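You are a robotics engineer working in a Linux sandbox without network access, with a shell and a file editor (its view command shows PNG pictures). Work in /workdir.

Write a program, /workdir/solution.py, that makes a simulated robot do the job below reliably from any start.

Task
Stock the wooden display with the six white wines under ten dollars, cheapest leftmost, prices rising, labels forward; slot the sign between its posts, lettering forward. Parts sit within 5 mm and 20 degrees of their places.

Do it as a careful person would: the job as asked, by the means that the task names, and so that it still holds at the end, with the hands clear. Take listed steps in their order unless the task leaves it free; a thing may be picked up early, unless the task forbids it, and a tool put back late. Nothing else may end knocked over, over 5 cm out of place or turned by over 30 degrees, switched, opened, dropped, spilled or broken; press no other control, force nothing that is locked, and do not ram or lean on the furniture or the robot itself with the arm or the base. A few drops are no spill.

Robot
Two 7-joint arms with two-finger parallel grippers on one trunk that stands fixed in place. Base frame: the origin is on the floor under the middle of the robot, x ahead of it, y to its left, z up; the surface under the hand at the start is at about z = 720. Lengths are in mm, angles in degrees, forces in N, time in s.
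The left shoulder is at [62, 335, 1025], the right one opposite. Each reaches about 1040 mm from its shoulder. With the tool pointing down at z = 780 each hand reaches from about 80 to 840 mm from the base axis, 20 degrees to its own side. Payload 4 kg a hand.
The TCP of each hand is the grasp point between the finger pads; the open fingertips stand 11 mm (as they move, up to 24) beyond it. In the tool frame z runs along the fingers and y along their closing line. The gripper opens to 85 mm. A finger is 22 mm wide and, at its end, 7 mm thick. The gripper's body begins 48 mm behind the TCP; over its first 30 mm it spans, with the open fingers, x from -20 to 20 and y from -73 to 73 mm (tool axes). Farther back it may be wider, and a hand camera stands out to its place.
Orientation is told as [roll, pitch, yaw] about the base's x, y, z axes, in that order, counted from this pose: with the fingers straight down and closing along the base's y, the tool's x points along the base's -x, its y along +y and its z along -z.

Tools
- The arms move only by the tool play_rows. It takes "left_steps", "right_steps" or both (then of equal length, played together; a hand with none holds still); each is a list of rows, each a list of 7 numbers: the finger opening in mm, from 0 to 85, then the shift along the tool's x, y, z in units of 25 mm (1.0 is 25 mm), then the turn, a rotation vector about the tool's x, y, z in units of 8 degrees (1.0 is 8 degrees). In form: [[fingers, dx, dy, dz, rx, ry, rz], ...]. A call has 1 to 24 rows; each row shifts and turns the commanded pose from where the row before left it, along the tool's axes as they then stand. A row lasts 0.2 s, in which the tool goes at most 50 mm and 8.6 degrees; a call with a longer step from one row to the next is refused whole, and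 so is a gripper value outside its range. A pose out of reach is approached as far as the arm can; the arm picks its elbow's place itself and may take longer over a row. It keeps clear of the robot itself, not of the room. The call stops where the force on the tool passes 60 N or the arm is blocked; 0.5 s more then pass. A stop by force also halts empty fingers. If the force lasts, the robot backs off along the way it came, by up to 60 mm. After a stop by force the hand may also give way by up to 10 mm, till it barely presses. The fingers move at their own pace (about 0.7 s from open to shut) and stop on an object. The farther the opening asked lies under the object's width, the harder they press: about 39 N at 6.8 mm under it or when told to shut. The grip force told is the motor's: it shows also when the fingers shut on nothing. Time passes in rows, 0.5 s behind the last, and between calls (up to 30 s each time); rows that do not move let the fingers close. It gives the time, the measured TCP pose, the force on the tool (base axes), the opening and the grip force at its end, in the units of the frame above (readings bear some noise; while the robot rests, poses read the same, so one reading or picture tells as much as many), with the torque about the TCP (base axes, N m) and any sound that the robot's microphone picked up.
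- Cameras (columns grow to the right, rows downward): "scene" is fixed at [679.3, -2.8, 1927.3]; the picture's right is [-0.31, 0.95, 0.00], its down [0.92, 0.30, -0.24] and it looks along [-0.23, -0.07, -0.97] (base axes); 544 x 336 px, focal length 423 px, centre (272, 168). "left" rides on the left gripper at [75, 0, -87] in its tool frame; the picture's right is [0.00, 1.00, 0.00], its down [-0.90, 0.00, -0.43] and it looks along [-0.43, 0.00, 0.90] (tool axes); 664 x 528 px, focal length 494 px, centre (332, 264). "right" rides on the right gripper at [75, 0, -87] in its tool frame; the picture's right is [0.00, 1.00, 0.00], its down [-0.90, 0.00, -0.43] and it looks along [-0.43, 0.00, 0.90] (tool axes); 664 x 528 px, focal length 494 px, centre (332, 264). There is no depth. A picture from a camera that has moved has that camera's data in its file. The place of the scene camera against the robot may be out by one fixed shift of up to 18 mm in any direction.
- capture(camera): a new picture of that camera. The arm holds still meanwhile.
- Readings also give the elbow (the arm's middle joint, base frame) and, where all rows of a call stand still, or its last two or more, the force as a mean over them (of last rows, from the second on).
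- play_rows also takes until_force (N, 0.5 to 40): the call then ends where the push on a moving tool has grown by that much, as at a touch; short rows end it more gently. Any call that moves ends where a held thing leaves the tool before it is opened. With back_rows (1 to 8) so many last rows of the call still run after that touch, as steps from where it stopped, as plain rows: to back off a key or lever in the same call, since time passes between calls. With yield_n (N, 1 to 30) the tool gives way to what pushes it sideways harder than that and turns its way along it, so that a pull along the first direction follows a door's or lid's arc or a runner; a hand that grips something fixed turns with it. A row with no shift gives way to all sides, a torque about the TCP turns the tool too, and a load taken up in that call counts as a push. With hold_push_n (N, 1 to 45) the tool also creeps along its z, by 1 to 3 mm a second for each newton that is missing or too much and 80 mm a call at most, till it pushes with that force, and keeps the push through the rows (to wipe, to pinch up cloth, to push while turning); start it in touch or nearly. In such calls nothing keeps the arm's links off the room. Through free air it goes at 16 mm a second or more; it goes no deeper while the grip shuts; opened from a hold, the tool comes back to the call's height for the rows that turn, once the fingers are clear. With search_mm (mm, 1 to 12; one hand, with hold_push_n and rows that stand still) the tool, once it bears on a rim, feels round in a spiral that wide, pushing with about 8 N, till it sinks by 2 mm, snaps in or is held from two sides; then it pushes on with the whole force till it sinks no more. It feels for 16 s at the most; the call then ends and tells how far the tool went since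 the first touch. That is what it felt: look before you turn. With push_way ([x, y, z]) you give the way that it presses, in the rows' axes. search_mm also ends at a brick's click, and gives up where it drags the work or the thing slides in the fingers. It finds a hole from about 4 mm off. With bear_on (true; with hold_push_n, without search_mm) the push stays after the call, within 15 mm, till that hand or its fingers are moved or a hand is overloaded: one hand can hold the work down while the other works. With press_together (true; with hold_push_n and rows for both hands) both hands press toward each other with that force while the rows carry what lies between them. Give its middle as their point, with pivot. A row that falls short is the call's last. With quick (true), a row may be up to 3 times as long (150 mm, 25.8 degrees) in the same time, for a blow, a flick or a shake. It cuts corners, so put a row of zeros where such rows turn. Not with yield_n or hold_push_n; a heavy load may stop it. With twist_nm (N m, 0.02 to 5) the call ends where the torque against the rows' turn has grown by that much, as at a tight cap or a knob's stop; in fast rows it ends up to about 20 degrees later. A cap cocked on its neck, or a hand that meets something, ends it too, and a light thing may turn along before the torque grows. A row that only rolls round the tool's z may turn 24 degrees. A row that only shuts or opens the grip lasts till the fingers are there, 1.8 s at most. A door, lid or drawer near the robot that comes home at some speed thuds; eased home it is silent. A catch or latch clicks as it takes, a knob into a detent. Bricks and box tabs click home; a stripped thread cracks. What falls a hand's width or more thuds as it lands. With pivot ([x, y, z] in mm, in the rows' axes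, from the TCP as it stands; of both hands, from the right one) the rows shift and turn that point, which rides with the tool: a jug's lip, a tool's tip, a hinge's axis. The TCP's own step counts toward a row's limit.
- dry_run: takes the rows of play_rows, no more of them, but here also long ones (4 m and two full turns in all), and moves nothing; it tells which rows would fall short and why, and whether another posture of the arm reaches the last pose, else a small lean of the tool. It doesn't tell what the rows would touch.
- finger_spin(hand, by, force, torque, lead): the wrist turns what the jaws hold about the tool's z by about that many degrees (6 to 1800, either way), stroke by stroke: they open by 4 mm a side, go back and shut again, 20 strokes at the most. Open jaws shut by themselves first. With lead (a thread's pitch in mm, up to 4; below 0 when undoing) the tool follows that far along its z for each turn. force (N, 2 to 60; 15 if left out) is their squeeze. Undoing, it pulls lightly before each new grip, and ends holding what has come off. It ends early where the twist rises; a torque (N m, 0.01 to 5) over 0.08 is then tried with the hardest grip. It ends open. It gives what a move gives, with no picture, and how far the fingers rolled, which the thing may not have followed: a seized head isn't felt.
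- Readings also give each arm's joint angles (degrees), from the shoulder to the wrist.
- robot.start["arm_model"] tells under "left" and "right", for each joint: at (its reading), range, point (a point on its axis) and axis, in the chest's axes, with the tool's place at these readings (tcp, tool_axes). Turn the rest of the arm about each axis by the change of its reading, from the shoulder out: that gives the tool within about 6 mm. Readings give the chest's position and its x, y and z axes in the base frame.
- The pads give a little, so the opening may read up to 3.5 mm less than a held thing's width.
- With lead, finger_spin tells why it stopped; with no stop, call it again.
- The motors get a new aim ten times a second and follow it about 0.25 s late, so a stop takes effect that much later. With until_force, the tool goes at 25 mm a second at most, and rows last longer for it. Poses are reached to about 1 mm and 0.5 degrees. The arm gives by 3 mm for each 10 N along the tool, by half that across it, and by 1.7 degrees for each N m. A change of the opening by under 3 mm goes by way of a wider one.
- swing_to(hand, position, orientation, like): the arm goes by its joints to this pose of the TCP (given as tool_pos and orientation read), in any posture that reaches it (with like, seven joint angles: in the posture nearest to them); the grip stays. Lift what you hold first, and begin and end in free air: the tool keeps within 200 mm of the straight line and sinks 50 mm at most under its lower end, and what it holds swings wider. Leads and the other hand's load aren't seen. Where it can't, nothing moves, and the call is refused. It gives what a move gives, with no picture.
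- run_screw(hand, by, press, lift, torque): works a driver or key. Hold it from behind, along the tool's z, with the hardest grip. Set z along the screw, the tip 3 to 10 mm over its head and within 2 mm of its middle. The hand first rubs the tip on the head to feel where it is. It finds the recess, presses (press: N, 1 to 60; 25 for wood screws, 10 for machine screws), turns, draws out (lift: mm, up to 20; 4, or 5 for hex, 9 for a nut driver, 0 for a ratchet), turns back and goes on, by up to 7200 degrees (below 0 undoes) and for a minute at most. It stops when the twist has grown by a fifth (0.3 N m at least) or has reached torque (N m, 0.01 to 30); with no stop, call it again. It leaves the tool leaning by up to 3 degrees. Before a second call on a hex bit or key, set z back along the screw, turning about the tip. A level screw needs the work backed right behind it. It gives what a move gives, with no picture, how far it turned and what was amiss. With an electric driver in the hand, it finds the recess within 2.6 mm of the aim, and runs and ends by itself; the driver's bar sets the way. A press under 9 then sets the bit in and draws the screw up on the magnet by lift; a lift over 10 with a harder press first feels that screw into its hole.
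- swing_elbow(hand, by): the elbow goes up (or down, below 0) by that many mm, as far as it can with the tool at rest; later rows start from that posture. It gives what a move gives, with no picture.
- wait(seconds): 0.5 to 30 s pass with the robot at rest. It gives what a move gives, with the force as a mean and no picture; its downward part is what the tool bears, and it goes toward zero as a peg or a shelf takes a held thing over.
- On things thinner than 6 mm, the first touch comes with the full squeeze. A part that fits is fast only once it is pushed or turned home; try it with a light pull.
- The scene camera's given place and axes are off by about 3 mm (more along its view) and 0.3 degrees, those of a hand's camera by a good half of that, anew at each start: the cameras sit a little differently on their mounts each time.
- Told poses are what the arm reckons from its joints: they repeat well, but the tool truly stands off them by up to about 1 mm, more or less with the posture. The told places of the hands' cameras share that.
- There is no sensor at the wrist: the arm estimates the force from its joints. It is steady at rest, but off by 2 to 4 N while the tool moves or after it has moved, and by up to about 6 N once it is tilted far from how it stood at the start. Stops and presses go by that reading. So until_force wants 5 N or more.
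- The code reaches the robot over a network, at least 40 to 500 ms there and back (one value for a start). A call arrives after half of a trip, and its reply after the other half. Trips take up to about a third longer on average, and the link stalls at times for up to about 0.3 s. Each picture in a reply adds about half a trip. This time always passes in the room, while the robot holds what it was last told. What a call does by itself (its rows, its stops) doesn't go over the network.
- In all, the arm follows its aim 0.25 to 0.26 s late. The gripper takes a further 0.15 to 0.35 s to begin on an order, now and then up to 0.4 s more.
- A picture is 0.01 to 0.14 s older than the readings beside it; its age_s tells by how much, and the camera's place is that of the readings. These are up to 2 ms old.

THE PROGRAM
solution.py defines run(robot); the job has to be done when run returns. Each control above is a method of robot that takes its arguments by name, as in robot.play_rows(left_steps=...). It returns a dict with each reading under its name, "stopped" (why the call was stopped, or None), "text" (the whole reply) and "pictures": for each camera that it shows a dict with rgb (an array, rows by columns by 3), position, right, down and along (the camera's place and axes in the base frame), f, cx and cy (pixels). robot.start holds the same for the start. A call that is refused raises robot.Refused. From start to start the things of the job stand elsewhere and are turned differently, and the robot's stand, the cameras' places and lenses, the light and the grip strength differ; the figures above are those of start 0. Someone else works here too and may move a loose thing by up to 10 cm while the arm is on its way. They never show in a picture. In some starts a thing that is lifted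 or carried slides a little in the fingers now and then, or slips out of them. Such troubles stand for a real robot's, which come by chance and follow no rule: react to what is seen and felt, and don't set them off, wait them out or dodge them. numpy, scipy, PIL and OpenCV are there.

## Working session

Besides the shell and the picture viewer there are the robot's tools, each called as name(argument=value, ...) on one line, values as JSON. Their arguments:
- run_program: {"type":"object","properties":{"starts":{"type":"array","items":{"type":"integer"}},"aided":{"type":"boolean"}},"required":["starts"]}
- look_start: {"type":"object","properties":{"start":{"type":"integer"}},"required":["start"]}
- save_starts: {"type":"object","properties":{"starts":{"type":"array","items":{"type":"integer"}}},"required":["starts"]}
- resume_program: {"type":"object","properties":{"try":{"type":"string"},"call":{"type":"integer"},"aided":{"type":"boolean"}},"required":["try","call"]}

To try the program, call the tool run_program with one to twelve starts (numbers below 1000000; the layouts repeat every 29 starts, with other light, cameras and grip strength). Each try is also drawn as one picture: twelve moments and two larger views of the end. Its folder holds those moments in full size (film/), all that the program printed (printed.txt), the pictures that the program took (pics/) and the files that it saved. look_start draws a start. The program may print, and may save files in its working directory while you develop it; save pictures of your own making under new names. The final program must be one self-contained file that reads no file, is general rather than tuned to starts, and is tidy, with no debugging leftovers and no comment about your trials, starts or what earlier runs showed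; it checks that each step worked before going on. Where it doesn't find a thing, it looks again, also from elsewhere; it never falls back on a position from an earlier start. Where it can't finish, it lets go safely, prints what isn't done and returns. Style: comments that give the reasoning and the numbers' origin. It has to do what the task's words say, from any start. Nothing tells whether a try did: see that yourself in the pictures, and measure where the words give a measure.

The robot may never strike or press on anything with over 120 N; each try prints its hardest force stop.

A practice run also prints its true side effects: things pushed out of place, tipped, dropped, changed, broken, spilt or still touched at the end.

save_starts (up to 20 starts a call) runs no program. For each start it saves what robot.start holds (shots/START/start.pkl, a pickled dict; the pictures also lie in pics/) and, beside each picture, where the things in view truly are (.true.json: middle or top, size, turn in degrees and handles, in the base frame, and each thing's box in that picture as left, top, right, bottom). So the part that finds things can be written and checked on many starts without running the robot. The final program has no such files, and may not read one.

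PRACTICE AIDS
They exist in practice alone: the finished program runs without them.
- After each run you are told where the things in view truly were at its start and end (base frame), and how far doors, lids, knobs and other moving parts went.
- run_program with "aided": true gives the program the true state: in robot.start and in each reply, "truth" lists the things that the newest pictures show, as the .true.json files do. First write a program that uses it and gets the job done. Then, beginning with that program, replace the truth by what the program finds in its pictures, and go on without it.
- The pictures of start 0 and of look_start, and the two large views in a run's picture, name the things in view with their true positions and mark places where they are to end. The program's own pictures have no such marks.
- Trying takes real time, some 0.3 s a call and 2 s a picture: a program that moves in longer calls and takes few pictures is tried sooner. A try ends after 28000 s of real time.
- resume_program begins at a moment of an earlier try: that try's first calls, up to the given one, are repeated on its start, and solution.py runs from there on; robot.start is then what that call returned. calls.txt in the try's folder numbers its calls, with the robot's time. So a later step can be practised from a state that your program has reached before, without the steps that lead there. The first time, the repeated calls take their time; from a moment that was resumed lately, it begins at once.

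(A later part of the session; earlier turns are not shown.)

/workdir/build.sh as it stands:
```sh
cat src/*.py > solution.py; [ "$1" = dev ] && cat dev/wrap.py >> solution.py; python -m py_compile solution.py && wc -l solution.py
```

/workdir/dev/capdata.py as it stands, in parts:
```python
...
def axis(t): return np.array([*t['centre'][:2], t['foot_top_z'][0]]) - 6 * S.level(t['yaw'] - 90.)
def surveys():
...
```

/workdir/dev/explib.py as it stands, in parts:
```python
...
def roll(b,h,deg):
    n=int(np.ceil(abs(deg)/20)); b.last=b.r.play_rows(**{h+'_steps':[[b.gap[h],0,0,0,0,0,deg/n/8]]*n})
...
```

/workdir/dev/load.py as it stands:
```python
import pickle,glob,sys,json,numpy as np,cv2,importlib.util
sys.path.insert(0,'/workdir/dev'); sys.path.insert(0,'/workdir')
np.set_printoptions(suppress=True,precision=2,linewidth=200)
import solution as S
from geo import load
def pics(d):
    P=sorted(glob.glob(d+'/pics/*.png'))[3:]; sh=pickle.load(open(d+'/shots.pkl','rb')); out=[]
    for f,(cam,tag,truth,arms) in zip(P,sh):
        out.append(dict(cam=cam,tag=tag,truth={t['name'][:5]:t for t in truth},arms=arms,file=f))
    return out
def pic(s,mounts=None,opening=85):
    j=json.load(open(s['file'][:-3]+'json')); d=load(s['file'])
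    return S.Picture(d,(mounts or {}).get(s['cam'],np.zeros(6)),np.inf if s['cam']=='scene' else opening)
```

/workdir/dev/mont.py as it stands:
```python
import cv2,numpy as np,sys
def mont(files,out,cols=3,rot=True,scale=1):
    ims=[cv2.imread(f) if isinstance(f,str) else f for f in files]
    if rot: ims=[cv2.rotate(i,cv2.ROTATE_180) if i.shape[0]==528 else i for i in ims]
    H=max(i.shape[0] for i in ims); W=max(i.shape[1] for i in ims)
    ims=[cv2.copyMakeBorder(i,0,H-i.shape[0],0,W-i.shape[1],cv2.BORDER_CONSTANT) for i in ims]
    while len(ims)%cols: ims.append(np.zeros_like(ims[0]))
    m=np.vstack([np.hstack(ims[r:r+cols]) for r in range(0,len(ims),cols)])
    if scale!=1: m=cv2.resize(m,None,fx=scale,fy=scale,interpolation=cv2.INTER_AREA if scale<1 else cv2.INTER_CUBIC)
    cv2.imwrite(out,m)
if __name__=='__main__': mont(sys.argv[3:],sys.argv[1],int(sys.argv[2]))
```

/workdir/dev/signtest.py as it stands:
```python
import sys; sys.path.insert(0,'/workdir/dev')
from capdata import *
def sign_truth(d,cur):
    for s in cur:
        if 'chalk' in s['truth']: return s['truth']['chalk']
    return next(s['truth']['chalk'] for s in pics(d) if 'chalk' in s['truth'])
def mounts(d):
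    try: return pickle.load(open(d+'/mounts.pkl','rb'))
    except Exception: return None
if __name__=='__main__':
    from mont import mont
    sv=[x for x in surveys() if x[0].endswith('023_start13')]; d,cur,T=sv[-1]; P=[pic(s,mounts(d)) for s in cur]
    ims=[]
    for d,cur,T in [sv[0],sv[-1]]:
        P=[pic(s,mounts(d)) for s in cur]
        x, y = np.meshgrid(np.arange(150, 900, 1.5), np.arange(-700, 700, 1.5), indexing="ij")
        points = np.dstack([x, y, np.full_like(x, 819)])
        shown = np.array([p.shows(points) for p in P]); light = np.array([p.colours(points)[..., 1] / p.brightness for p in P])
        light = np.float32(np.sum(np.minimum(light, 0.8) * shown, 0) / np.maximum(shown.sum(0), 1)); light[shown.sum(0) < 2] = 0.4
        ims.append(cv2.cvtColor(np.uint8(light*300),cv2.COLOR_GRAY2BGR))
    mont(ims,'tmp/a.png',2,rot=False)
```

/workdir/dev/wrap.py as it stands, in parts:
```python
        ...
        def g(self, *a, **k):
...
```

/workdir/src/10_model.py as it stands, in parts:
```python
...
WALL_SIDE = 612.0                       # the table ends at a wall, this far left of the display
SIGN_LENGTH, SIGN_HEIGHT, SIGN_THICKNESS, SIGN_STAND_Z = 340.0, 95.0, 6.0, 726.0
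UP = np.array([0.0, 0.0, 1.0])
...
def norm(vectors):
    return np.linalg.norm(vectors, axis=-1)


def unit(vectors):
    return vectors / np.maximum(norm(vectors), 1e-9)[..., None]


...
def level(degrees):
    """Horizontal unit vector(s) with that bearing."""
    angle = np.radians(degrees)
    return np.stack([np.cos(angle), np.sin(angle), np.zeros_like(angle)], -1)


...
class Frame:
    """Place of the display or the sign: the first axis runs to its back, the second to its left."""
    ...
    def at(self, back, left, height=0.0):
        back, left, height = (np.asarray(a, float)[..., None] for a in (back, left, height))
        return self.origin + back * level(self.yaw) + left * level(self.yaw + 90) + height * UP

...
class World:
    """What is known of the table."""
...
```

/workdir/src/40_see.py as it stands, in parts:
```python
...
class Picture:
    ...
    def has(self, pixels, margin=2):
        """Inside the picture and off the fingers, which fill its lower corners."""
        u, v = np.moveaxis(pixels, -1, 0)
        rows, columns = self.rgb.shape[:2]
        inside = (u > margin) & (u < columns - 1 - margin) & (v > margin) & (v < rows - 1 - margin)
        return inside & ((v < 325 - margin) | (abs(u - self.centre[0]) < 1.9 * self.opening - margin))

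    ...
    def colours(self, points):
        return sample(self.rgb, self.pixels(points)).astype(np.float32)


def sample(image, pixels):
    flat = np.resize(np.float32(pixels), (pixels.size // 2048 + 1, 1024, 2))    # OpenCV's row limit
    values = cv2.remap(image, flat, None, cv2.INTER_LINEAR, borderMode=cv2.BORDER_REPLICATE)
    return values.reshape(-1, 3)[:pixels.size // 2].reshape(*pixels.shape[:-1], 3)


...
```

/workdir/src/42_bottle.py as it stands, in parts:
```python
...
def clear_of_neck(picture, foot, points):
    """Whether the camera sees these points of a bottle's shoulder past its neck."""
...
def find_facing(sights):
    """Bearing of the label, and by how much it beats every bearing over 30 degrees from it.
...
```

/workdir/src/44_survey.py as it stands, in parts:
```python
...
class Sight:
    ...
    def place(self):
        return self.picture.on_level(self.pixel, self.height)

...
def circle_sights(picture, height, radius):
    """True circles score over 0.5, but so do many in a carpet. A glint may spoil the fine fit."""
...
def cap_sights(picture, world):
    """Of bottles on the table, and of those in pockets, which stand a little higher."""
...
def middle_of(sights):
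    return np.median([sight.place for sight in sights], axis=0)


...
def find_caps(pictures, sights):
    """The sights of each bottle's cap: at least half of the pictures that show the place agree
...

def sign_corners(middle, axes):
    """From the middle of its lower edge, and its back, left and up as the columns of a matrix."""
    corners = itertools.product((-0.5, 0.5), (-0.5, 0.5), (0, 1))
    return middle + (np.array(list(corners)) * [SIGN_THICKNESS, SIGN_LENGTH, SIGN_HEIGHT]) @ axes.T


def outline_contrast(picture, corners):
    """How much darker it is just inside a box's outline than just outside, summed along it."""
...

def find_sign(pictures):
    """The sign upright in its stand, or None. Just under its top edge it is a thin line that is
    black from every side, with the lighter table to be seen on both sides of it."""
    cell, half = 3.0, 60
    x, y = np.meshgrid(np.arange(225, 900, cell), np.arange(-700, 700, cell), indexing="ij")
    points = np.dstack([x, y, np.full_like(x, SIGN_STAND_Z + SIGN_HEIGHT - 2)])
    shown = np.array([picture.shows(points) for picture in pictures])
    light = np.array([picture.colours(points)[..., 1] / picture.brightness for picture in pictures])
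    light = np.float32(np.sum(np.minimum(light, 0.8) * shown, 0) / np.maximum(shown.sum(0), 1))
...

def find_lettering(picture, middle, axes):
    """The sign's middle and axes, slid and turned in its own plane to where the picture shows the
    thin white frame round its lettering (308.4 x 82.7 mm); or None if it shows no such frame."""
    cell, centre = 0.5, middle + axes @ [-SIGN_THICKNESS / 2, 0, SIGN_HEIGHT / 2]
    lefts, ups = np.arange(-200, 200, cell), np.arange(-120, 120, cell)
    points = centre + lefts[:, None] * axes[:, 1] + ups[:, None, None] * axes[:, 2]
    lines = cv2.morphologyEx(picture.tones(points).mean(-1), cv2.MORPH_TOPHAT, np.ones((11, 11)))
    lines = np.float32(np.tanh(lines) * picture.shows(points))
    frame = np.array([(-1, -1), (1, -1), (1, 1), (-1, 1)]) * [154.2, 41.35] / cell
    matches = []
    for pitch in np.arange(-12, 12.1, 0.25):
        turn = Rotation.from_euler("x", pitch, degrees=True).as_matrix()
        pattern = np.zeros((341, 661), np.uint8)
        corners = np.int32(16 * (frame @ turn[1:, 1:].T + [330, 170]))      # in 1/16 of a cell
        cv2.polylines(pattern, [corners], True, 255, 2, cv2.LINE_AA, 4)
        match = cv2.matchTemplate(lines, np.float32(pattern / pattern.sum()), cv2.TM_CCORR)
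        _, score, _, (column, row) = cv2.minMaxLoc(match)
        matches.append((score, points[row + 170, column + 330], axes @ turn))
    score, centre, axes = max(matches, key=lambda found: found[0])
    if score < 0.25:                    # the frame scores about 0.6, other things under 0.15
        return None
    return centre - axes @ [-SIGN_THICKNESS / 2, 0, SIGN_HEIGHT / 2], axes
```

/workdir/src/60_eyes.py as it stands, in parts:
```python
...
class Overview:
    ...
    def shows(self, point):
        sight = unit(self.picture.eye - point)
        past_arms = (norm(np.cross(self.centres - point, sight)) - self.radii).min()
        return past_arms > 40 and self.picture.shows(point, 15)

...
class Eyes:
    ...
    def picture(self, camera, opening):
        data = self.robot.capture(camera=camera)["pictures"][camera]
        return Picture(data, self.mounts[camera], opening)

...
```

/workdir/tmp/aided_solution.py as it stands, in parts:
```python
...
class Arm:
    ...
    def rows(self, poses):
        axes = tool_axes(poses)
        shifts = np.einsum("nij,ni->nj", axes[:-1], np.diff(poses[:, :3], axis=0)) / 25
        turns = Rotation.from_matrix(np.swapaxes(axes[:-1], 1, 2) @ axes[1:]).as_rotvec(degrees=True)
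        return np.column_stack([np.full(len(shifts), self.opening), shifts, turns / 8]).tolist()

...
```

View /workdir/tmp/a.png

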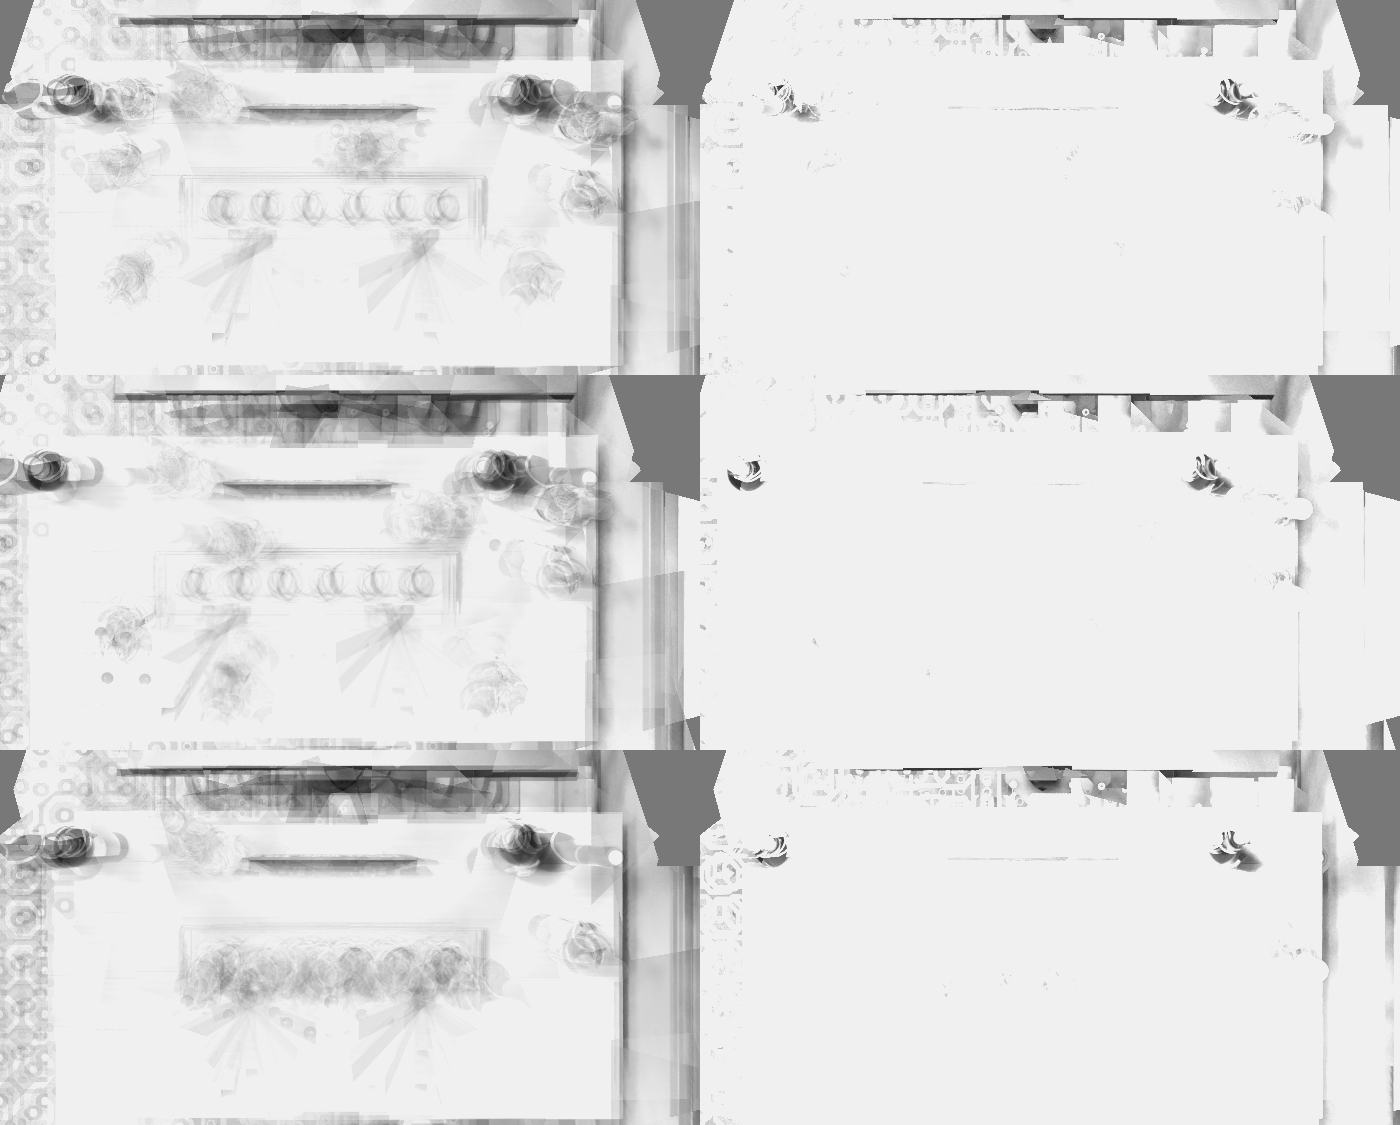

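```bash
cd /workdir && python - <<'EOF'
s=open('src/44_survey.py').read()
a=s.index('def sign_corners'); b=s.index('def find_lettering')
s=s[:a]+'''def outline_contrast(picture, sign):
    """How much darker it is just inside the sign's outline than just outside, summed along it."""
    corners = np.array(list(itertools.product((-0.5, 0.5), (-0.5, 0.5), (0, 1))))
    corners = sign.at(*(corners * [SIGN_THICKNESS, SIGN_LENGTH, SIGN_HEIGHT]).T)
    outline = cv2.convexHull(np.float32(picture.pixels(corners)))[:, 0]
    sides = np.roll(outline, -1, 0) - outline
    pixels = outline + np.linspace(0.05, 0.95, 25)[:, None, None] * sides
    outward = unit(sides[:, ::-1] * [1, -1]) * np.array([0.6, 1.8])[:, None, None, None]
    step = sample(picture.log, pixels + outward) - sample(picture.log, pixels - outward)
    weights = picture.has(pixels) * np.sqrt(norm(sides))
    return np.sum(np.clip(step.mean((0, -1)), -0.2, 1.0) * weights)


def fit_sign(pictures, sign):
    """The frame near this one whose outline is the clearest. Whole grids of shifts and turns are
    tried, each finer than the last: a plain climb would stick on the stand's edge or a shadow."""
    pictures = [picture for picture in pictures if picture.shows(sign.at(0, [-150, 0, 150])).any()]
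    for scale in (1, 0.3, 0.1):
        steps = scale * np.linspace(-1, 1, 13)
        for backs, lefts, turns in ((12 * steps, [0], 3 * steps[::2]), ([0], 24 * steps, [0])):
            frames = [Frame(sign.at(back, left), sign.yaw + turn)
                      for back, left, turn in itertools.product(backs, lefts, turns)]
            sign = max(frames, key=lambda frame: sum(outline_contrast(p, frame) for p in pictures))
    return sign


def find_sign(pictures, display):
    """The sign upright in its stand, or None. All pictures are laid over each other at the height
    of its top edge, where it then makes a dark bar with the lighter table on both sides."""
    cell, half = 3.0, 60
    backs, lefts = np.arange(-450, 330, cell), np.arange(-WALL_SIDE, WALL_SIDE, cell)
    points = display.at(backs[:, None], lefts, SIGN_STAND_Z + SIGN_HEIGHT - 5)
    shown = np.array([picture.shows(points) for picture in pictures])
    light = np.array([picture.colours(points)[..., 1] / picture.brightness for picture in pictures])
    light = np.float32((np.sum(np.minimum(light, 0.8) * shown, 0) + 0.08) / (shown.sum(0) + 0.1))
    # The robot's trunk, the wall's shadow and the table's far edge make dark bars too.
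    on_table = (points[..., 0] > 240) & (abs(lefts) < 400) & (abs(backs + 70) < 300)[:, None]
    best = (0.0, None)
    for turn in np.arange(-90.0, 90.0, 2.0):
        kernel = np.zeros((2 * half + 1,) * 2, np.float32)
        ends = np.rint(half + np.outer([1, -1], level(turn + 90)[1::-1]) * SIGN_LENGTH / 2 / cell)
        cv2.line(kernel, *ends.astype(int).tolist(), 1)
        line = cv2.filter2D(light, -1, kernel / kernel.sum())
        aside = np.rint(level(turn)[:2] * 25 / cell).astype(int)
        beside = np.minimum(np.roll(line, aside, (0, 1)), np.roll(line, -aside, (0, 1)))
        score = (beside - line) * on_table
        if score.max() > best[0]:
            middle = points.reshape(-1, 3)[score.argmax()] - (SIGN_HEIGHT - 5) * UP
            best = (score.max(), Frame(middle, display.yaw + turn))
    SCORE.append(best)
    return fit_sign(pictures, best[1]) if best[0] > 0.15 else None
SCORE=[]

'''+s[b:]
open('src/44_survey.py','w').write(s)
s=open('src/60_eyes.py').read()
s=s.replace("find_sign(pictures)","find_sign(pictures, self.world.display)")
open('src/60_eyes.py','w').write(s)
EOF
sh build.sh; cat > dev/survtest2.py <<'EOF'
import sys,time; sys.path.insert(0,'/workdir/dev')
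from signtest import *
def one(a):
    d,cur,T=a; M=mounts(d); t=sign_truth(d,cur); t0=next(s['truth']['chalk'] for s in pics(d) if 'chalk' in s['truth'])
    if not M: return None
    P=[pic(s,M) for s in cur]; w=S.World(); w.display=S.Frame(np.array([t0['centre'][0]+210,t0['centre'][1],0.]),0.)
    c=time.process_time(); g=S.find_sign(P,w.display); c=time.process_time()-c; sc,rough=S.SCORE[-1]
    sights=[s for p in P for s in S.cap_sights(p,w)]; caps=S.find_caps(P,sights); B=[]
    tops={k:axis(v)+296*S.UP for k,v in T.items()}
    for cap in caps:
        x=S.middle_of(cap); k=min(tops,key=lambda k:S.norm((tops[k]-x)[:2])); C=[]
        for s in cap:
            pts=s.foot+29*S.level(S.FACINGS)+203*S.UP; pts=pts[S.clear_of_neck(s.picture,s.foot,pts)]; C+=list(s.picture.colours(pts)/s.picture.brightness)
        C=np.array(C); B.append((k if S.norm((tops[k]-x)[:2])<15 else '?',x,len(cap),S.find_facing(cap)[1],np.median(C[:,1]),np.median(C[:,:2].mean(1)-C[:,2]),np.median(C[:,:2].mean(1))))
    return dict(d=d[14:],f=cur[0]['file'][-13:],sc=sc,rough=np.r_[rough.origin[:2]-t['centre'][:2],rough.yaw],fit=g and np.r_[g.origin[:2]-t['centre'][:2],g.yaw],z=t['centre'][2],B=B,c=c,miss=[(k,tops[k]) for k in tops if k not in [b[0] for b in B]])
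if __name__=='__main__':
    sv=[x for x in surveys() if len(sys.argv)<2 or sys.argv[1] in x[0]]
    with mp.Pool(2) as P: R=[r for r in P.map(one,sv) if r]
    pickle.dump(R,open('/workdir/tmp/sv2.pkl','wb'))
    up=[r for r in R if r['z']>760]; print(len(up),'score',np.percentile([r['sc'] for r in up],[0,5,50,100]),'gone',[round(float(r['sc']),2) for r in R if r['z']<760],'cpu',np.mean([r['c'] for r in R]))
    print('rough',np.abs([r['rough'] for r in up]).max(0)); E=np.abs([r['fit'] for r in up if r['fit'] is not None]); print(np.percentile(E,[50,90,100],axis=0))
    for r in up:
        if r['fit'] is None or (np.abs(r['fit'])>[2,3,.5]).any(): print(r['d'],r['f'],r['sc'],r['rough'],r['fit'])
    for r in R:
        if len(r['B'])!=10: print(r['d'],r['f'],len(r['B']),r['miss'],[b[1:4] for b in r['B'] if b[0]=='?'])
    for k in sorted({b[0] for r in R for b in r['B']}):
        A=np.array([b[3:] for r in R for b in r['B'] if b[0]==k]); print(k,len(A),*np.percentile(A,[0,50,100],axis=0).T)
EOF
time python dev/survtest2.py
```

```text
1863 solution.py
60 score [0.1  0.11 0.33 0.4 ] gone [0.11] cpu 1.3611256367213131
rough [297. 399.  44.]
[[  0.6    0.6    0.1 ]
 [  5.79   3.14   0.2 ]
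 [297.68 396.41  11.6 ]]
022_start2 009_right.png 0.3540522 [ 6. -6.  0.] [ 4.8 -2.4  0. ]
022_start2 106_right.png 0.36523715 [3. 6. 0.] [4.6 3.2 0.1]
022_start2 339_right.png 0.39086393 [6. 6. 0.] [4.4 8.8 0.1]
023_start13 009_right.png 0.37312305 [ 6. -9.  0.] [5.2 3.  0. ]
023_start13 530_right.png 0.10206896 [-15. 399.  12.] None
023_start13 574_right.png 0.098933876 [-12. 396.   8.] None
023_start13 621_right.png 0.10741228 [-12. 393.   8.] None
023_start13 663_right.png 0.11648649 [-15. 399.  12.] None
023_start13 710_right.png 0.11322343 [-12. 384.   8.] None
023_start14 140_right.png 0.40195358 [ 9. -6. -2.] [ 5.6   8.14 -0.1 ]
023_start14 181_right.png 0.37871337 [ 9. -6.  0.] [ 5.8 -0.  -0.1]
023_start14 221_right.png 0.35039002 [ 6. -6.  0.] [ 6.  -1.6 -0.2]
023_start14 348_right.png 0.30991378 [15. -3. -4.] [ 5.82 -2.42 -0.2 ]
023_start14 389_right.png 0.32790908 [ 9. -6. -2.] [ 6.   -2.26 -0.2 ]
023_start18 012_right.png 0.31970057 [ 9. -6.  0.] [ 5.76 -1.2  -0.1 ]
023_start4 /591_left.png 0.14080617 [ 249. -138.   44.] None
023_start4 /734_left.png 0.15382996 [297. 279. -12.] [297.68 281.34 -11.6 ]
023_start4 885_right.png 0.22175103 [   0. -396.    0.] [  -4.39 -396.41    0.8 ]
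023_start8 009_right.png 0.32486573 [  9. -15.   0.] [ 4.8 -2.6 -0.1]
023_start8 398_right.png 0.395006 [9. 4. 0.] [  5.4 -13.6   0.1]
023_start9 011_right.png 0.3368418 [ 6. -6.  0.] [ 6.8 -2.  -0.2]
023_start1 009_right.png 9 [('gamay', array([ 344.6 , -544.86, 1016.  ]))] []
023_start12 009_right.png 9 [('gamay', array([ 344.6 , -544.86, 1016.  ]))] []
023_start12 063_right.png 9 [('gamay', array([ 344.6 , -544.86, 1016.  ]))] []
023_start4 1072_left.png 12 [('pinot', array([ 355.24,  487.76, 1016.  ])), ('riesl', array([ 793.22, -405.34, 1016.  ])), ('cheni', array([ 562.09, -476.56, 1016.  ])), ('chard', array([ 724.,  321., 1016.])), ('sauvi', array([ 459.65,  150.28, 1016.  ])), ('viogn', array([ 451.9, -392. , 1016. ]))] [(array([ 576.37,   99.88, 1034.  ]), 5, np.float32(3.5377834)), (array([ 575.73, -167.46, 1034.  ]), 6, np.float32(4.219776)), (array([ 573.55, -258.77, 1034.  ]), 7, np.float32(4.194357)), (array([ 576.01,  190.31, 1034.  ]), 4, np.float32(2.9655774)), (array([ 757.6 , -599.93, 1016.  ]), 2, np.float32(0.3055321)), (array([ 372.17, -600.74, 1016.  ]), 2, np.float32(0.33374602)), (array([ 575.74,   12.84, 1034.  ]), 6, np.float32(4.293984)), (array([ 575.63,  -79.7 , 1034.  ]), 5, np.float32(3.6943073))]
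023_start4 138_right.png 12 [('pinot', array([ 355.24,  487.76, 1016.  ])), ('riesl', array([ 793.22, -405.34, 1016.  ])), ('cheni', array([ 562.09, -476.56, 1016.  ])), ('chard', array([ 724.,  321., 1016.])), ('sauvi', array([ 459.86,  149.91, 1016.  ]))] [(array([ 575.46, -167.47, 1034.  ]), 4, np.float32(2.6741884)), (array([ 576.09,   99.6 , 1034.  ]), 5, np.float32(3.4967074)), (array([ 575.9 ,  189.96, 1034.  ]), 7, np.float32(5.09814)), (array([ 575.59,   12.45, 1034.  ]), 4, np.float32(2.3510058)), (array([ 575.91,  -80.01, 1034.  ]), 5, np.float32(3.6459603)), (array([ 757.61, -599.93, 1016.  ]), 2, np.float32(0.31129742)), (array([ 372.09, -600.74, 1016.  ]), 2, np.float32(0.32126382))]
023_start4 156_right.png 9 [('gamay', array([ 344.6 , -544.86, 1016.  ])), ('pinot', array([ 576.  ,  189.79, 1034.  ])), ('sauvi', array([ 575., -168., 1034.])), ('viogn', array([ 573. , -258.9, 1034. ]))] [(array([ 460.44,  150.01, 1016.  ]), 4, np.float32(2.3429706)), (array([ 451.47, -391.43, 1016.  ]), 4, np.float32(2.3382235)), (array([ 355.55,  488.97, 1016.  ]), 2, np.float32(0.53730375))]
023_start4 /238_left.png 14 [('merlo', array([ 344.82,  345.45, 1016.  ])), ('musca', array([ 344.48, -285.44, 1016.  ])), ('gamay', array([ 344.6 , -544.86, 1016.  ])), ('semil', array([ 535.2,  455. , 1016. ])), ('pinot', array([ 576.  ,  189.79, 1034.  ])), ('riesl', array([ 796.56, -403.09, 1016.  ])), ('cheni', array([ 575. ,   11.9, 1034. ])), ('chard', array([ 724.,  321., 1016.])), ('sauvi', array([ 575., -168., 1034.])), ('viogn', array([ 573. , -258.9, 1034. ]))] [(array([ 564.67, -600.08, 1016.  ]), 5, np.float32(0.31708252)), (array([ 520.53,  474.  , 1016.  ]), 5, np.float32(1.2613239)), (array([ 757.  , -599.94, 1016.  ]), 5, np.float32(0.78686094)), (array([ 371.67, -599.84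, 1016.  ]), 5, np.float32(0.8281697)), (array([ 710.91,  336.59, 1016.  ]), 5, np.float32(0.63124907)), (array([ 339.26,  508.06, 1016.  ]), 5, np.float32(0.8976679)), (array([ 777.31, -394.57, 1016.  ]), 5, np.float32(1.2045002)), (array([ 327.81, -270.29, 1016.  ]), 5, np.float32(0.58836883)), (array([ 327.09,  367.26, 1016.  ]), 5, np.float32(1.2419858)), (array([ 340.8 ,  444.28, 1016.  ]), 5, np.float32(0.41813767)), (array([ 328.78, -535.55, 1016.  ]), 5, np.float32(0.3853463)), (array([1169.59,  106.71, 1016.  ]), 5, np.float32(0.438869)), (array([ 549.81, -469.3 , 1016.  ]), 5, np.float32(0.34144205)), (array([-288.01, -417.33, 1016.  ]), 5, np.float32(0.34989357))]
023_start4 /591_left.png 1 [('merlo', array([ 344.82,  345.45, 1016.  ])), ('musca', array([ 344.48, -285.44, 1016.  ])), ('gamay', array([ 344.6 , -544.86, 1016.  ])), ('semil', array([ 535.2,  455. , 1016. ])), ('pinot', array([ 576.  ,  189.79, 1034.  ])), ('riesl', array([ 796.56, -403.09, 1016.  ])), ('cheni', array([ 575. ,   11.9, 1034. ])), ('chard', array([ 717.99,  329.58, 1016.  ])), ('viogn', array([ 573. , -258.9, 1034. ]))] []
023_start4 /734_left.png 1 [('merlo', array([ 344.82,  345.45, 1016.  ])), ('musca', array([ 344.48, -285.44, 1016.  ])), ('gamay', array([ 344.6 , -544.86, 1016.  ])), ('semil', array([ 535.2,  455. , 1016. ])), ('pinot', array([ 576.  ,  189.79, 1034.  ])), ('riesl', array([ 574.99,   99.31, 1034.  ])), ('cheni', array([ 575. ,   11.9, 1034. ])), ('chard', array([ 574.99,  -80.42, 1034.  ])), ('sauvi', array([ 575., -168., 1034.])), ('viogn', array([ 573. , -258.9, 1034. ]))] [(array([ 719.5 ,  329.69, 1016.  ]), 10, np.float32(0.9399448))]
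023_start4 /786_left.png 8 [('semil', array([ 535.2,  455. , 1016. ])), ('pinot', array([ 576.  ,  189.79, 1034.  ])), ('riesl', array([ 574.99,   99.31, 1034.  ])), ('chard', array([ 574.99,  -80.42, 1034.  ]))] [(array([ 796.44, -403.89, 1016.  ]), 2, np.float32(0.73081946)), (array([ 516.83,  471.14, 1016.  ]), 1, np.float32(0.34765023))]
023_start4 /839_left.png 11 [('musca', array([ 344.48, -285.44, 1016.  ])), ('gamay', array([ 344.6 , -544.86, 1016.  ])), ('riesl', array([ 574.99,   99.31, 1034.  ])), ('chard', array([ 574.99,  -80.42, 1034.  ])), ('sauvi', array([ 575., -168., 1034.])), ('viogn', array([ 573. , -258.9, 1034. ]))] [(array([ 796.19, -402.39, 1016.  ]), 3, np.float32(0.31781274)), (array([ 717.85,  332.44, 1016.  ]), 3, np.float32(2.1137538)), (array([ 757.71, -599.67, 1016.  ]), 2, np.float32(0.3513458)), (array([ 372.25, -600.74, 1016.  ]), 2, np.float32(0.31934226)), (array([ 558.01, -248.42, 1034.  ]), 2, np.float32(0.5963249)), (array([ 560.82, -156.47, 1034.  ]), 2, np.float32(0.43375653)), (array([ 325.63, -536.28, 1016.  ]), 2, np.float32(0.2846225))]
023_start4 885_right.png 12 [('merlo', array([ 344.82,  345.45, 1016.  ])), ('musca', array([ 344.48, -285.44, 1016.  ])), ('gamay', array([ 344.6 , -544.86, 1016.  ])), ('semil', array([ 535.2,  455. , 1016. ])), ('pinot', array([ 576.  ,  189.79, 1034.  ])), ('riesl', array([ 574.99,   99.31, 1034.  ])), ('cheni', array([ 575. ,   11.9, 1034. ])), ('chard', array([ 574.99,  -80.42, 1034.  ])), ('sauvi', array([ 575., -168., 1034.])), ('viogn', array([ 573. , -258.9, 1034. ]))] [(array([ 565.24, -600.48, 1016.  ]), 4, np.float32(0.25501665)), (array([ 516.84,  471.17, 1016.  ]), 3, np.float32(0.9262769)), (array([ 757.69, -599.65, 1016.  ]), 4, np.float32(0.6408185)), (array([ 372.2 , -600.78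, 1016.  ]), 4, np.float32(0.6741718)), (array([ 558.04, -248.39, 1034.  ]), 4, np.float32(1.1786823)), (array([ 703.96,  346.01, 1016.  ]), 4, np.float32(0.3795414)), (array([ 560.87, -156.47, 1034.  ]), 4, np.float32(0.89366794)), (array([ 327.85,  363.74, 1016.  ]), 4, np.float32(0.50742155)), (array([ 327.84, -271.31, 1016.  ]), 4, np.float32(0.496108)), (array([ 557.47,  201.42, 1034.  ]), 3, np.float32(0.26680613)), (array([ 557.1 ,   20.52, 1034.  ]), 4, np.float32(0.56441504)), (array([1168.5 ,  107.18, 1016.  ]), 4, np.float32(0.35360098))]
023_start4 /929_left.png 12 [('merlo', array([ 344.82,  345.45, 1016.  ])), ('musca', array([ 344.48, -285.44, 1016.  ])), ('semil', array([ 535.2,  455. , 1016. ])), ('pinot', array([ 576.  ,  189.79, 1034.  ])), ('riesl', array([ 574.99,   99.31, 1034.  ]))] [(array([ 516.82,  471.15, 1016.  ]), 3, np.float32(1.0212228)), (array([ 758.24, -599.93, 1016.  ]), 3, np.float32(0.47258326)), (array([ 372.82, -600.78, 1016.  ]), 4, np.float32(0.480195)), (array([ 324.56,  364.33, 1016.  ]), 3, np.float32(0.52227026)), (array([ 327.87, -272.25, 1016.  ]), 3, np.float32(0.37988782)), (array([ 559.8 ,  116.56, 1034.  ]), 3, np.float32(0.6013447)), (array([1166.71,  107.64, 1016.  ]), 3, np.float32(0.26575118))]
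023_start8 398_right.png 9 [('gamay', array([ 294.6 , -444.86, 1016.  ]))] []
023_start8 440_right.png 9 [('gamay', array([ 294.6 , -444.86, 1016.  ]))] []
? 67 [0.26 0.64 5.1 ] [0.21 0.65 1.54] [0.12 0.4  0.64] [0.23 0.71 1.73]
chard 52 [0.95 4.26 5.92] [0.56 0.62 0.71] [0.29 0.34 0.44] [0.62 0.67 0.77]
cheni 54 [0.94 2.66 5.94] [0.57 0.66 0.77] [0.28 0.35 0.47] [0.62 0.7  0.86]
gamay 50 [0.27 1.04 1.62] [0.17 0.21 0.55] [0.09 0.12 0.16] [0.18 0.22 0.63]
merlo 56 [0.61 1.96 2.13] [0.17 0.2  0.24] [0.06 0.09 0.13] [0.17 0.21 0.25]
musca 55 [0.9  1.77 2.95] [0.68 0.75 0.8 ] [0.37 0.42 0.48] [0.68 0.72 0.78]
pinot 51 [0.6  2.95 4.65] [0.37 0.48 0.7 ] [0.24 0.35 0.58] [0.42 0.62 0.84]
riesl 51 [0.73 4.02 5.14] [0.59 0.68 0.78] [0.28 0.34 0.45] [0.6  0.66 0.78]
sauvi 53 [1.44 3.44 6.97] [0.57 0.64 0.77] [0.27 0.33 0.42] [0.59 0.64 0.76]
semil 55 [2.19 2.77 3.03] [0.58 0.64 0.74] [0.29 0.34 0.43] [0.61 0.67 0.8 ]
viogn 53 [1.04 2.88 4.8 ] [0.44 0.51 0.76] [0.33 0.4  0.54] [0.59 0.67 0.93]
real	4m10.004s
user	7m48.096s
sys	0m18.429s
```

```bash
cd /workdir && sed -i "s#P=sorted(glob.glob(d+'/pics/\*.png'))\[3:\]#P=sorted(glob.glob(d+'/pics/*.png'),key=lambda f:int(f.split('/')[-1].split('_')[0]))[3:]#" dev/load.py && cat > tmp/g.py <<'EOF'
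import sys; sys.path.insert(0,'/workdir/dev')
from signtest import *
from mont import mont
sv=surveys(); ims=[]
for name,f,top in (('023_start1','009_',[344.6,-544.9,1016]),('023_start12','063_',[344.6,-544.9,1016]),('023_start8','398_',[294.6,-444.9,1016])):
    d,cur,T=[x for x in sv if x[0].endswith(name) and f in x[1][0]['file']][0]; top=np.array(top); print(name)
    for s in cur:
        p=pic(s,mounts(d))
        if p.shows(top,-30):
            ss=[x for x in S.circle_sights(p,S.CAP_Z,9.25) if S.norm(x.place-top)<20]
            print('  ',s['file'][-13:],p.shows(top,12),p.pixels(top),[(x.place[:2]-top[:2],round(float(x.score),2),x.clean,S.find_facing([x])) for x in ss])
            if p.shows(top,12) and len(ims)<6:
                u,v=p.pixels(top).astype(int); im=cv2.copyMakeBorder(cv2.imread(s['file']),80,80,80,80,0)[v:v+160,u:u+160]; ims.append(cv2.resize(im,None,fx=2,fy=2))
mont(ims,'tmp/a.png',6,rot=False)
d,cur,T=[x for x in sv if x[0].endswith('023_start9')][0]; ims=[]
for i in (0,1,7,8,9,15):
    p=pic(cur[i],mounts(d)); u,v=p.pixels(np.array([315,65,790.])).astype(int); im=cv2.copyMakeBorder(cv2.imread(cur[i]['file']),400,400,400,400,0)[v+320:v+480,u+240:u+560]; ims.append(cv2.resize(im,None,fx=2,fy=2))
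mont(ims,'tmp/b.png',3,rot=False); mont(['tmp/a.png','tmp/b.png'],'tmp/a.png',1,rot=False)
EOF
python tmp/g.py
```

```text
023_start1
   025_right.png True [403.42 357.17] [(array([-4.13, -2.75]), 0.47, np.False_, (np.float64(114.0), np.float32(0.3333618)))]
   027_right.png True [422.43 331.37] [(array([-0.15,  0.7 ]), 0.72, np.True_, (np.float64(138.0), np.float32(0.5815923)))]
   030_right.png False [592.49 343.43] []
023_start12
   078_right.png True [391.33 365.56] [(array([-4.06, -5.36]), 0.51, np.True_, (np.float64(108.0), np.float32(0.43518123))), (array([ 3.68, -7.41]), 0.49, np.False_, (np.float64(142.0), np.float32(0.03848687)))]
   083_right.png True [449.51 320.75] [(array([-0.1 , -1.02]), 0.79, np.True_, (np.float64(140.0), np.float32(0.6615138)))]
   085_right.png False [583.64 324.37] []
   /091_left.png False [663.4  -25.62] []
023_start8
   409_right.png True [399.31 393.33] [(array([-5.49, -5.92]), 0.48, np.True_, (np.float64(106.0), np.float32(0.2944011))), (array([ 1.96, -7.63]), 0.48, np.False_, (np.float64(138.0), np.float32(0.113697946)))]
   413_right.png True [421.32 395.7 ] [(array([-0.53, -1.81]), 0.78, np.True_, (np.float64(142.0), np.float32(0.48300338)))]
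```

View /workdir/tmp/a.png

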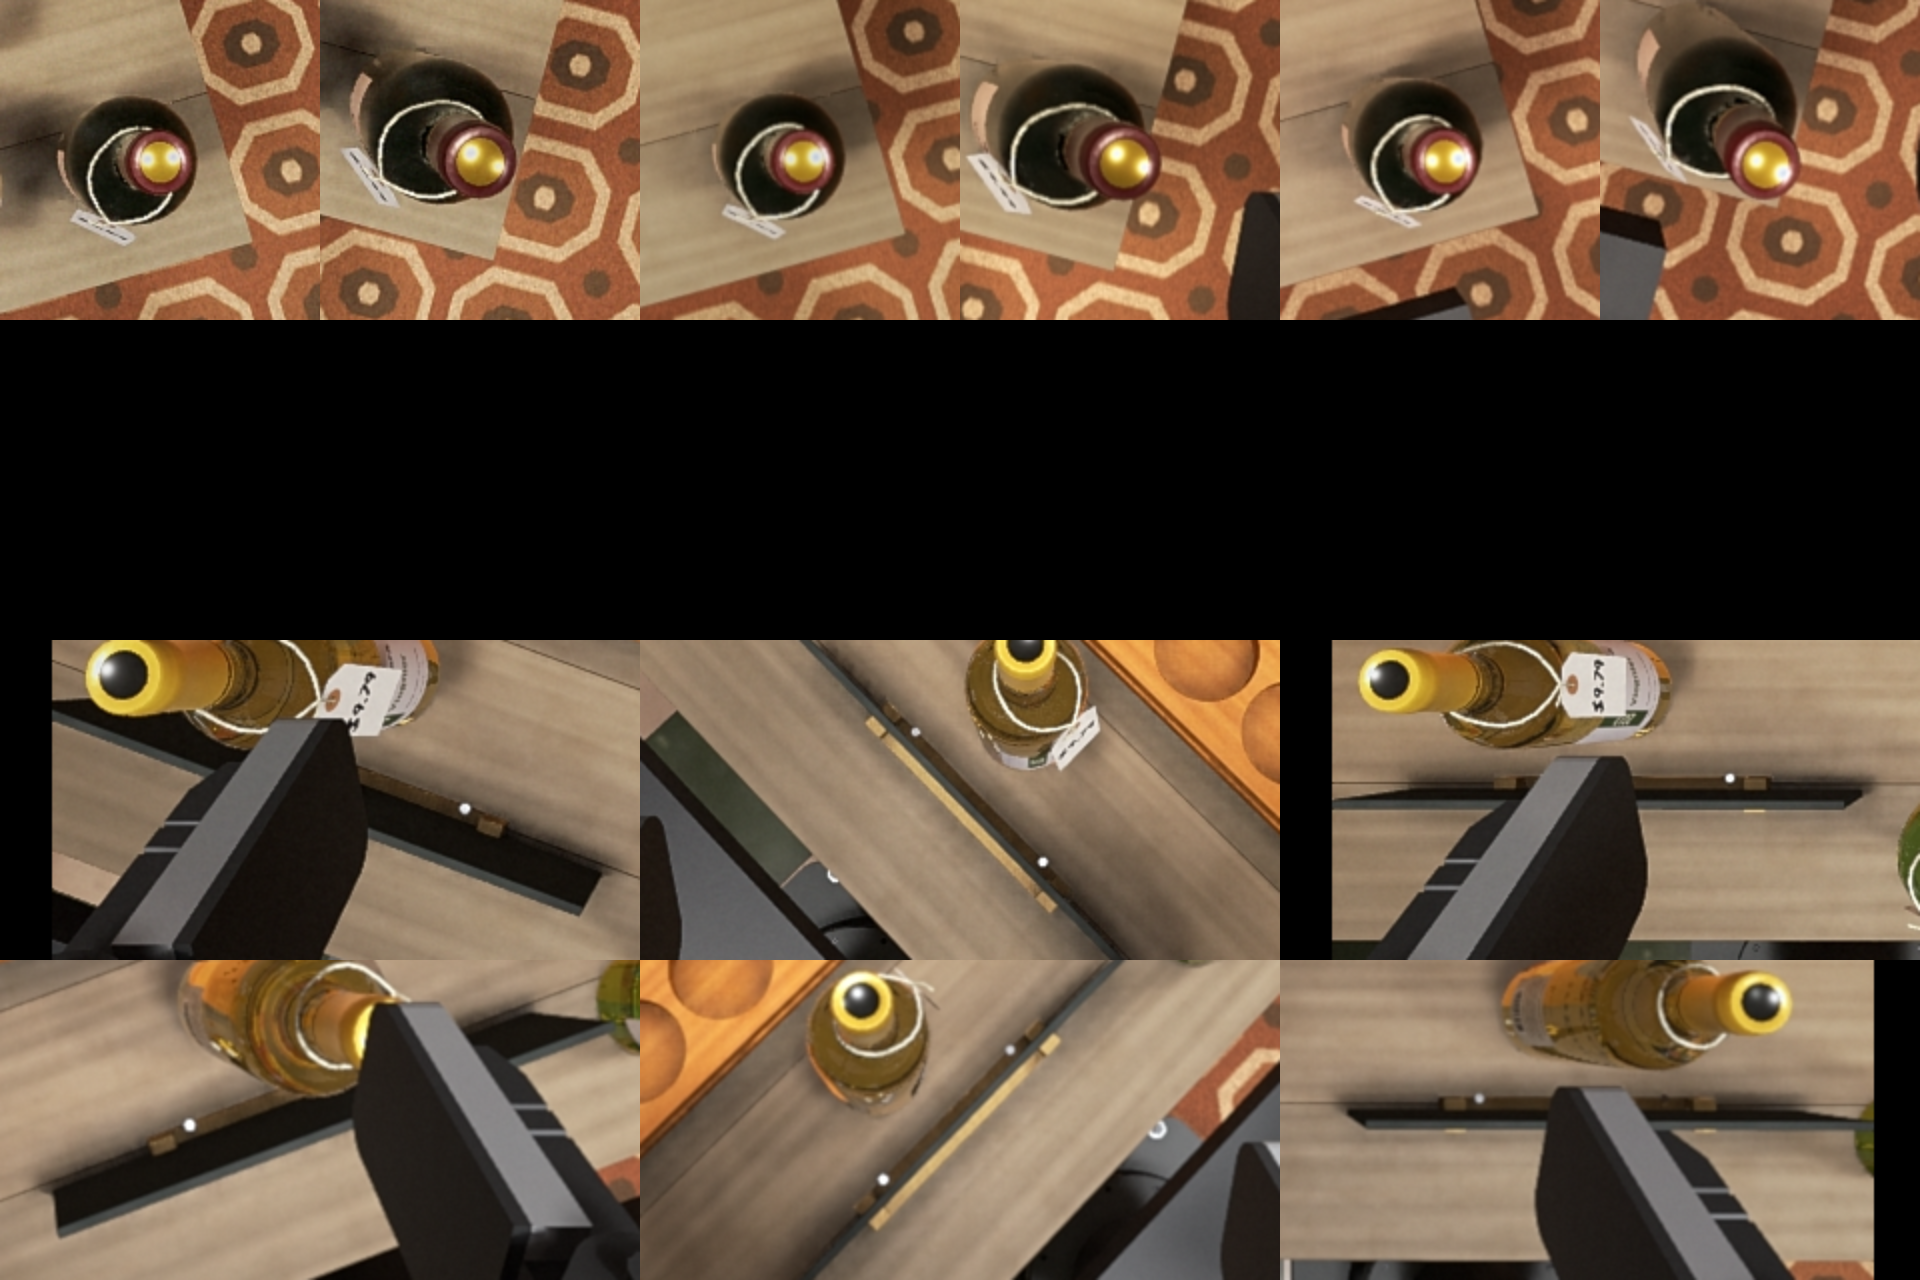

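```bash
cd /workdir && cat > tmp/ring.py <<'EOF'
import sys; sys.path.insert(0,'/workdir/dev')
from signtest import *
from scipy import ndimage
VAR=[(0,15),(0.5,15),(0.5,16),(1,15.5)]
def scores(picture,centre):
    cell=0.925; a=np.arange(-45,46)*cell; x,y=np.meshgrid(centre[0]+a,centre[1]+a); points=np.dstack([x,y,np.full_like(x,centre[2])])
    tones = cv2.GaussianBlur(picture.tones(points), None, 0.7); tones -= 0.5 * tones.mean(-1, keepdims=True)
    slope = np.gradient(tones, axis=1) + 1j * np.gradient(tones, axis=0)
    doubled = (slope ** 2).sum(-1) / ((abs(slope) ** 2).sum(-1) + 0.02 ** 2) * picture.shows(points)
    o = np.arange(-18, 19) + 1j * np.arange(-18, 19)[:, None]; out=[]
    for w,r in VAR:
        w1=np.maximum(1-abs(abs(o)-10),0); w2=np.maximum(1-abs(abs(o)-r),0); k=(w1/w1.sum()+w*w2/w2.sum())/(1+w)*np.exp(2j*np.angle(o))
        sc=sum(cv2.filter2D(np.float32(f(doubled)),-1,np.float32(f(k))) for f in (np.real,np.imag))[33:58,33:58]
        i=np.unravel_index(sc.argmax(),sc.shape); out.append((sc.max(),np.hypot(i[0]-12,i[1]-12)*cell))
    return out
def one(a):
    d,cur,T=a; M=mounts(d); rows=[]
    if not M: return []
    for s in cur:
        p=pic(s,M)
        for k,v in T.items():
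            top=axis(v)+296*S.UP
            if p.shows(top,12) and not v.get('rough'): rows.append((k,scores(p,top)))
    return rows
sv=surveys()
with mp.Pool(2) as P: R=sum(P.map(one,sv),[])
A=np.array([r[1] for r in R]); print(len(A))
for i,v in enumerate(VAR): print(v,'score',np.percentile(A[:,i,0],[0,0.5,1,5,50]),'err',np.percentile(A[:,i,1],[50,95,99,99.5,100]),'>4mm',(A[:,i,1]>4).sum())
g=np.array([r[0]=='gamay' for r in R])
for i,v in enumerate(VAR): print('gamay',v,'score',np.percentile(A[g,i,0],[0,5,50]),'>4mm',(A[g,i,1]>4).sum(),g.sum())
EOF
time python tmp/ring.py
cat > tmp/sfit.py <<'EOF'
import sys,itertools; sys.path.insert(0,'/workdir/dev')
from signtest import *
def mk(w):
  def oc(picture, sign):
    corners = np.array(list(itertools.product((-0.5, 0.5), (-0.5, 0.5), (0, 1))))
    corners = sign.at(*(corners * [6,340,95]).T)
    outline = cv2.convexHull(np.float32(picture.pixels(corners)))[:, 0]
    sides = np.roll(outline, -1, 0) - outline
    pixels = outline + np.linspace(0.05, 0.95, 25)[:, None, None] * sides
    outward = S.unit(sides[:, ::-1] * [1, -1]) * np.array([0.6, 1.8])[:, None, None, None]
    step = S.sample(picture.log, pixels + outward) - S.sample(picture.log, pixels - outward)
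    weights = picture.has(pixels) * np.sqrt(S.norm(sides))
    return np.sum(np.clip(step.mean(0)@np.array(w), -0.2, 1.0) * weights)
  return oc
W=[(2,0,-2),(2,0.5,-2),(2,1,-2)]
def one(a):
    d,cur,T=a; M=mounts(d); t=sign_truth(d,cur)
    if not M or t['centre'][2]<760: return None
    P=[pic(s,M) for s in cur]; out=[]
    for w in W:
        S.outline_contrast=mk(w); g=S.fit_sign(P,S.Frame(np.array([t['centre'][0]+7,t['centre'][1]-9,726.]),-2.)); out.append(np.r_[g.origin[:2]-t['centre'][:2],g.yaw])
    return out
sv=surveys()[16::2]
with mp.Pool(2) as P: R=np.array([r for r in P.map(one,sv) if r])
for i,w in enumerate(W): print(w,len(R),*np.percentile(abs(R[:,i]),[50,90,100],axis=0))
EOF
time python tmp/sfit.py
```

```text
2664
(0, 15) score [0.46 0.51 0.52 0.69 0.86] err [1.31 2.93 3.81 5.18 8.73] >4mm 23
(0.5, 15) score [0.57 0.62 0.63 0.75 0.86] err [0.93 2.07 2.93 2.93 3.81] >4mm 0
(0.5, 16) score [0.56 0.6  0.62 0.73 0.86] err [0.93 2.07 2.93 2.93 3.81] >4mm 0
(1, 15.5) score [0.63 0.67 0.68 0.76 0.87] err [0.93 2.07 2.83 2.93 4.14] >4mm 1
gamay (0, 15) score [0.46 0.49 0.65] >4mm 13 122
gamay (0.5, 15) score [0.57 0.61 0.73] >4mm 0 122
gamay (0.5, 16) score [0.56 0.58 0.7 ] >4mm 0 122
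gamay (1, 15.5) score [0.63 0.66 0.75] >4mm 0 122
(2, 0, -2) 31 [ 1.4  10.55  0.1 ] [ 2.6  14.39  0.2 ] [16.99 34.56  0.4 ]
(2, 0.5, -2) 31 [0.6  0.79 0.1 ] [2.   3.21 0.2 ] [15.61 34.47  1.3 ]
(2, 1, -2) 31 [0.6  0.72 0.1 ] [1.8  1.92 0.2 ] [15.4  34.47  1.3 ]
real	0m24.766s
user	0m45.419s
sys	0m1.216s

real	0m39.734s
user	1m14.556s
sys	0m1.042s
```

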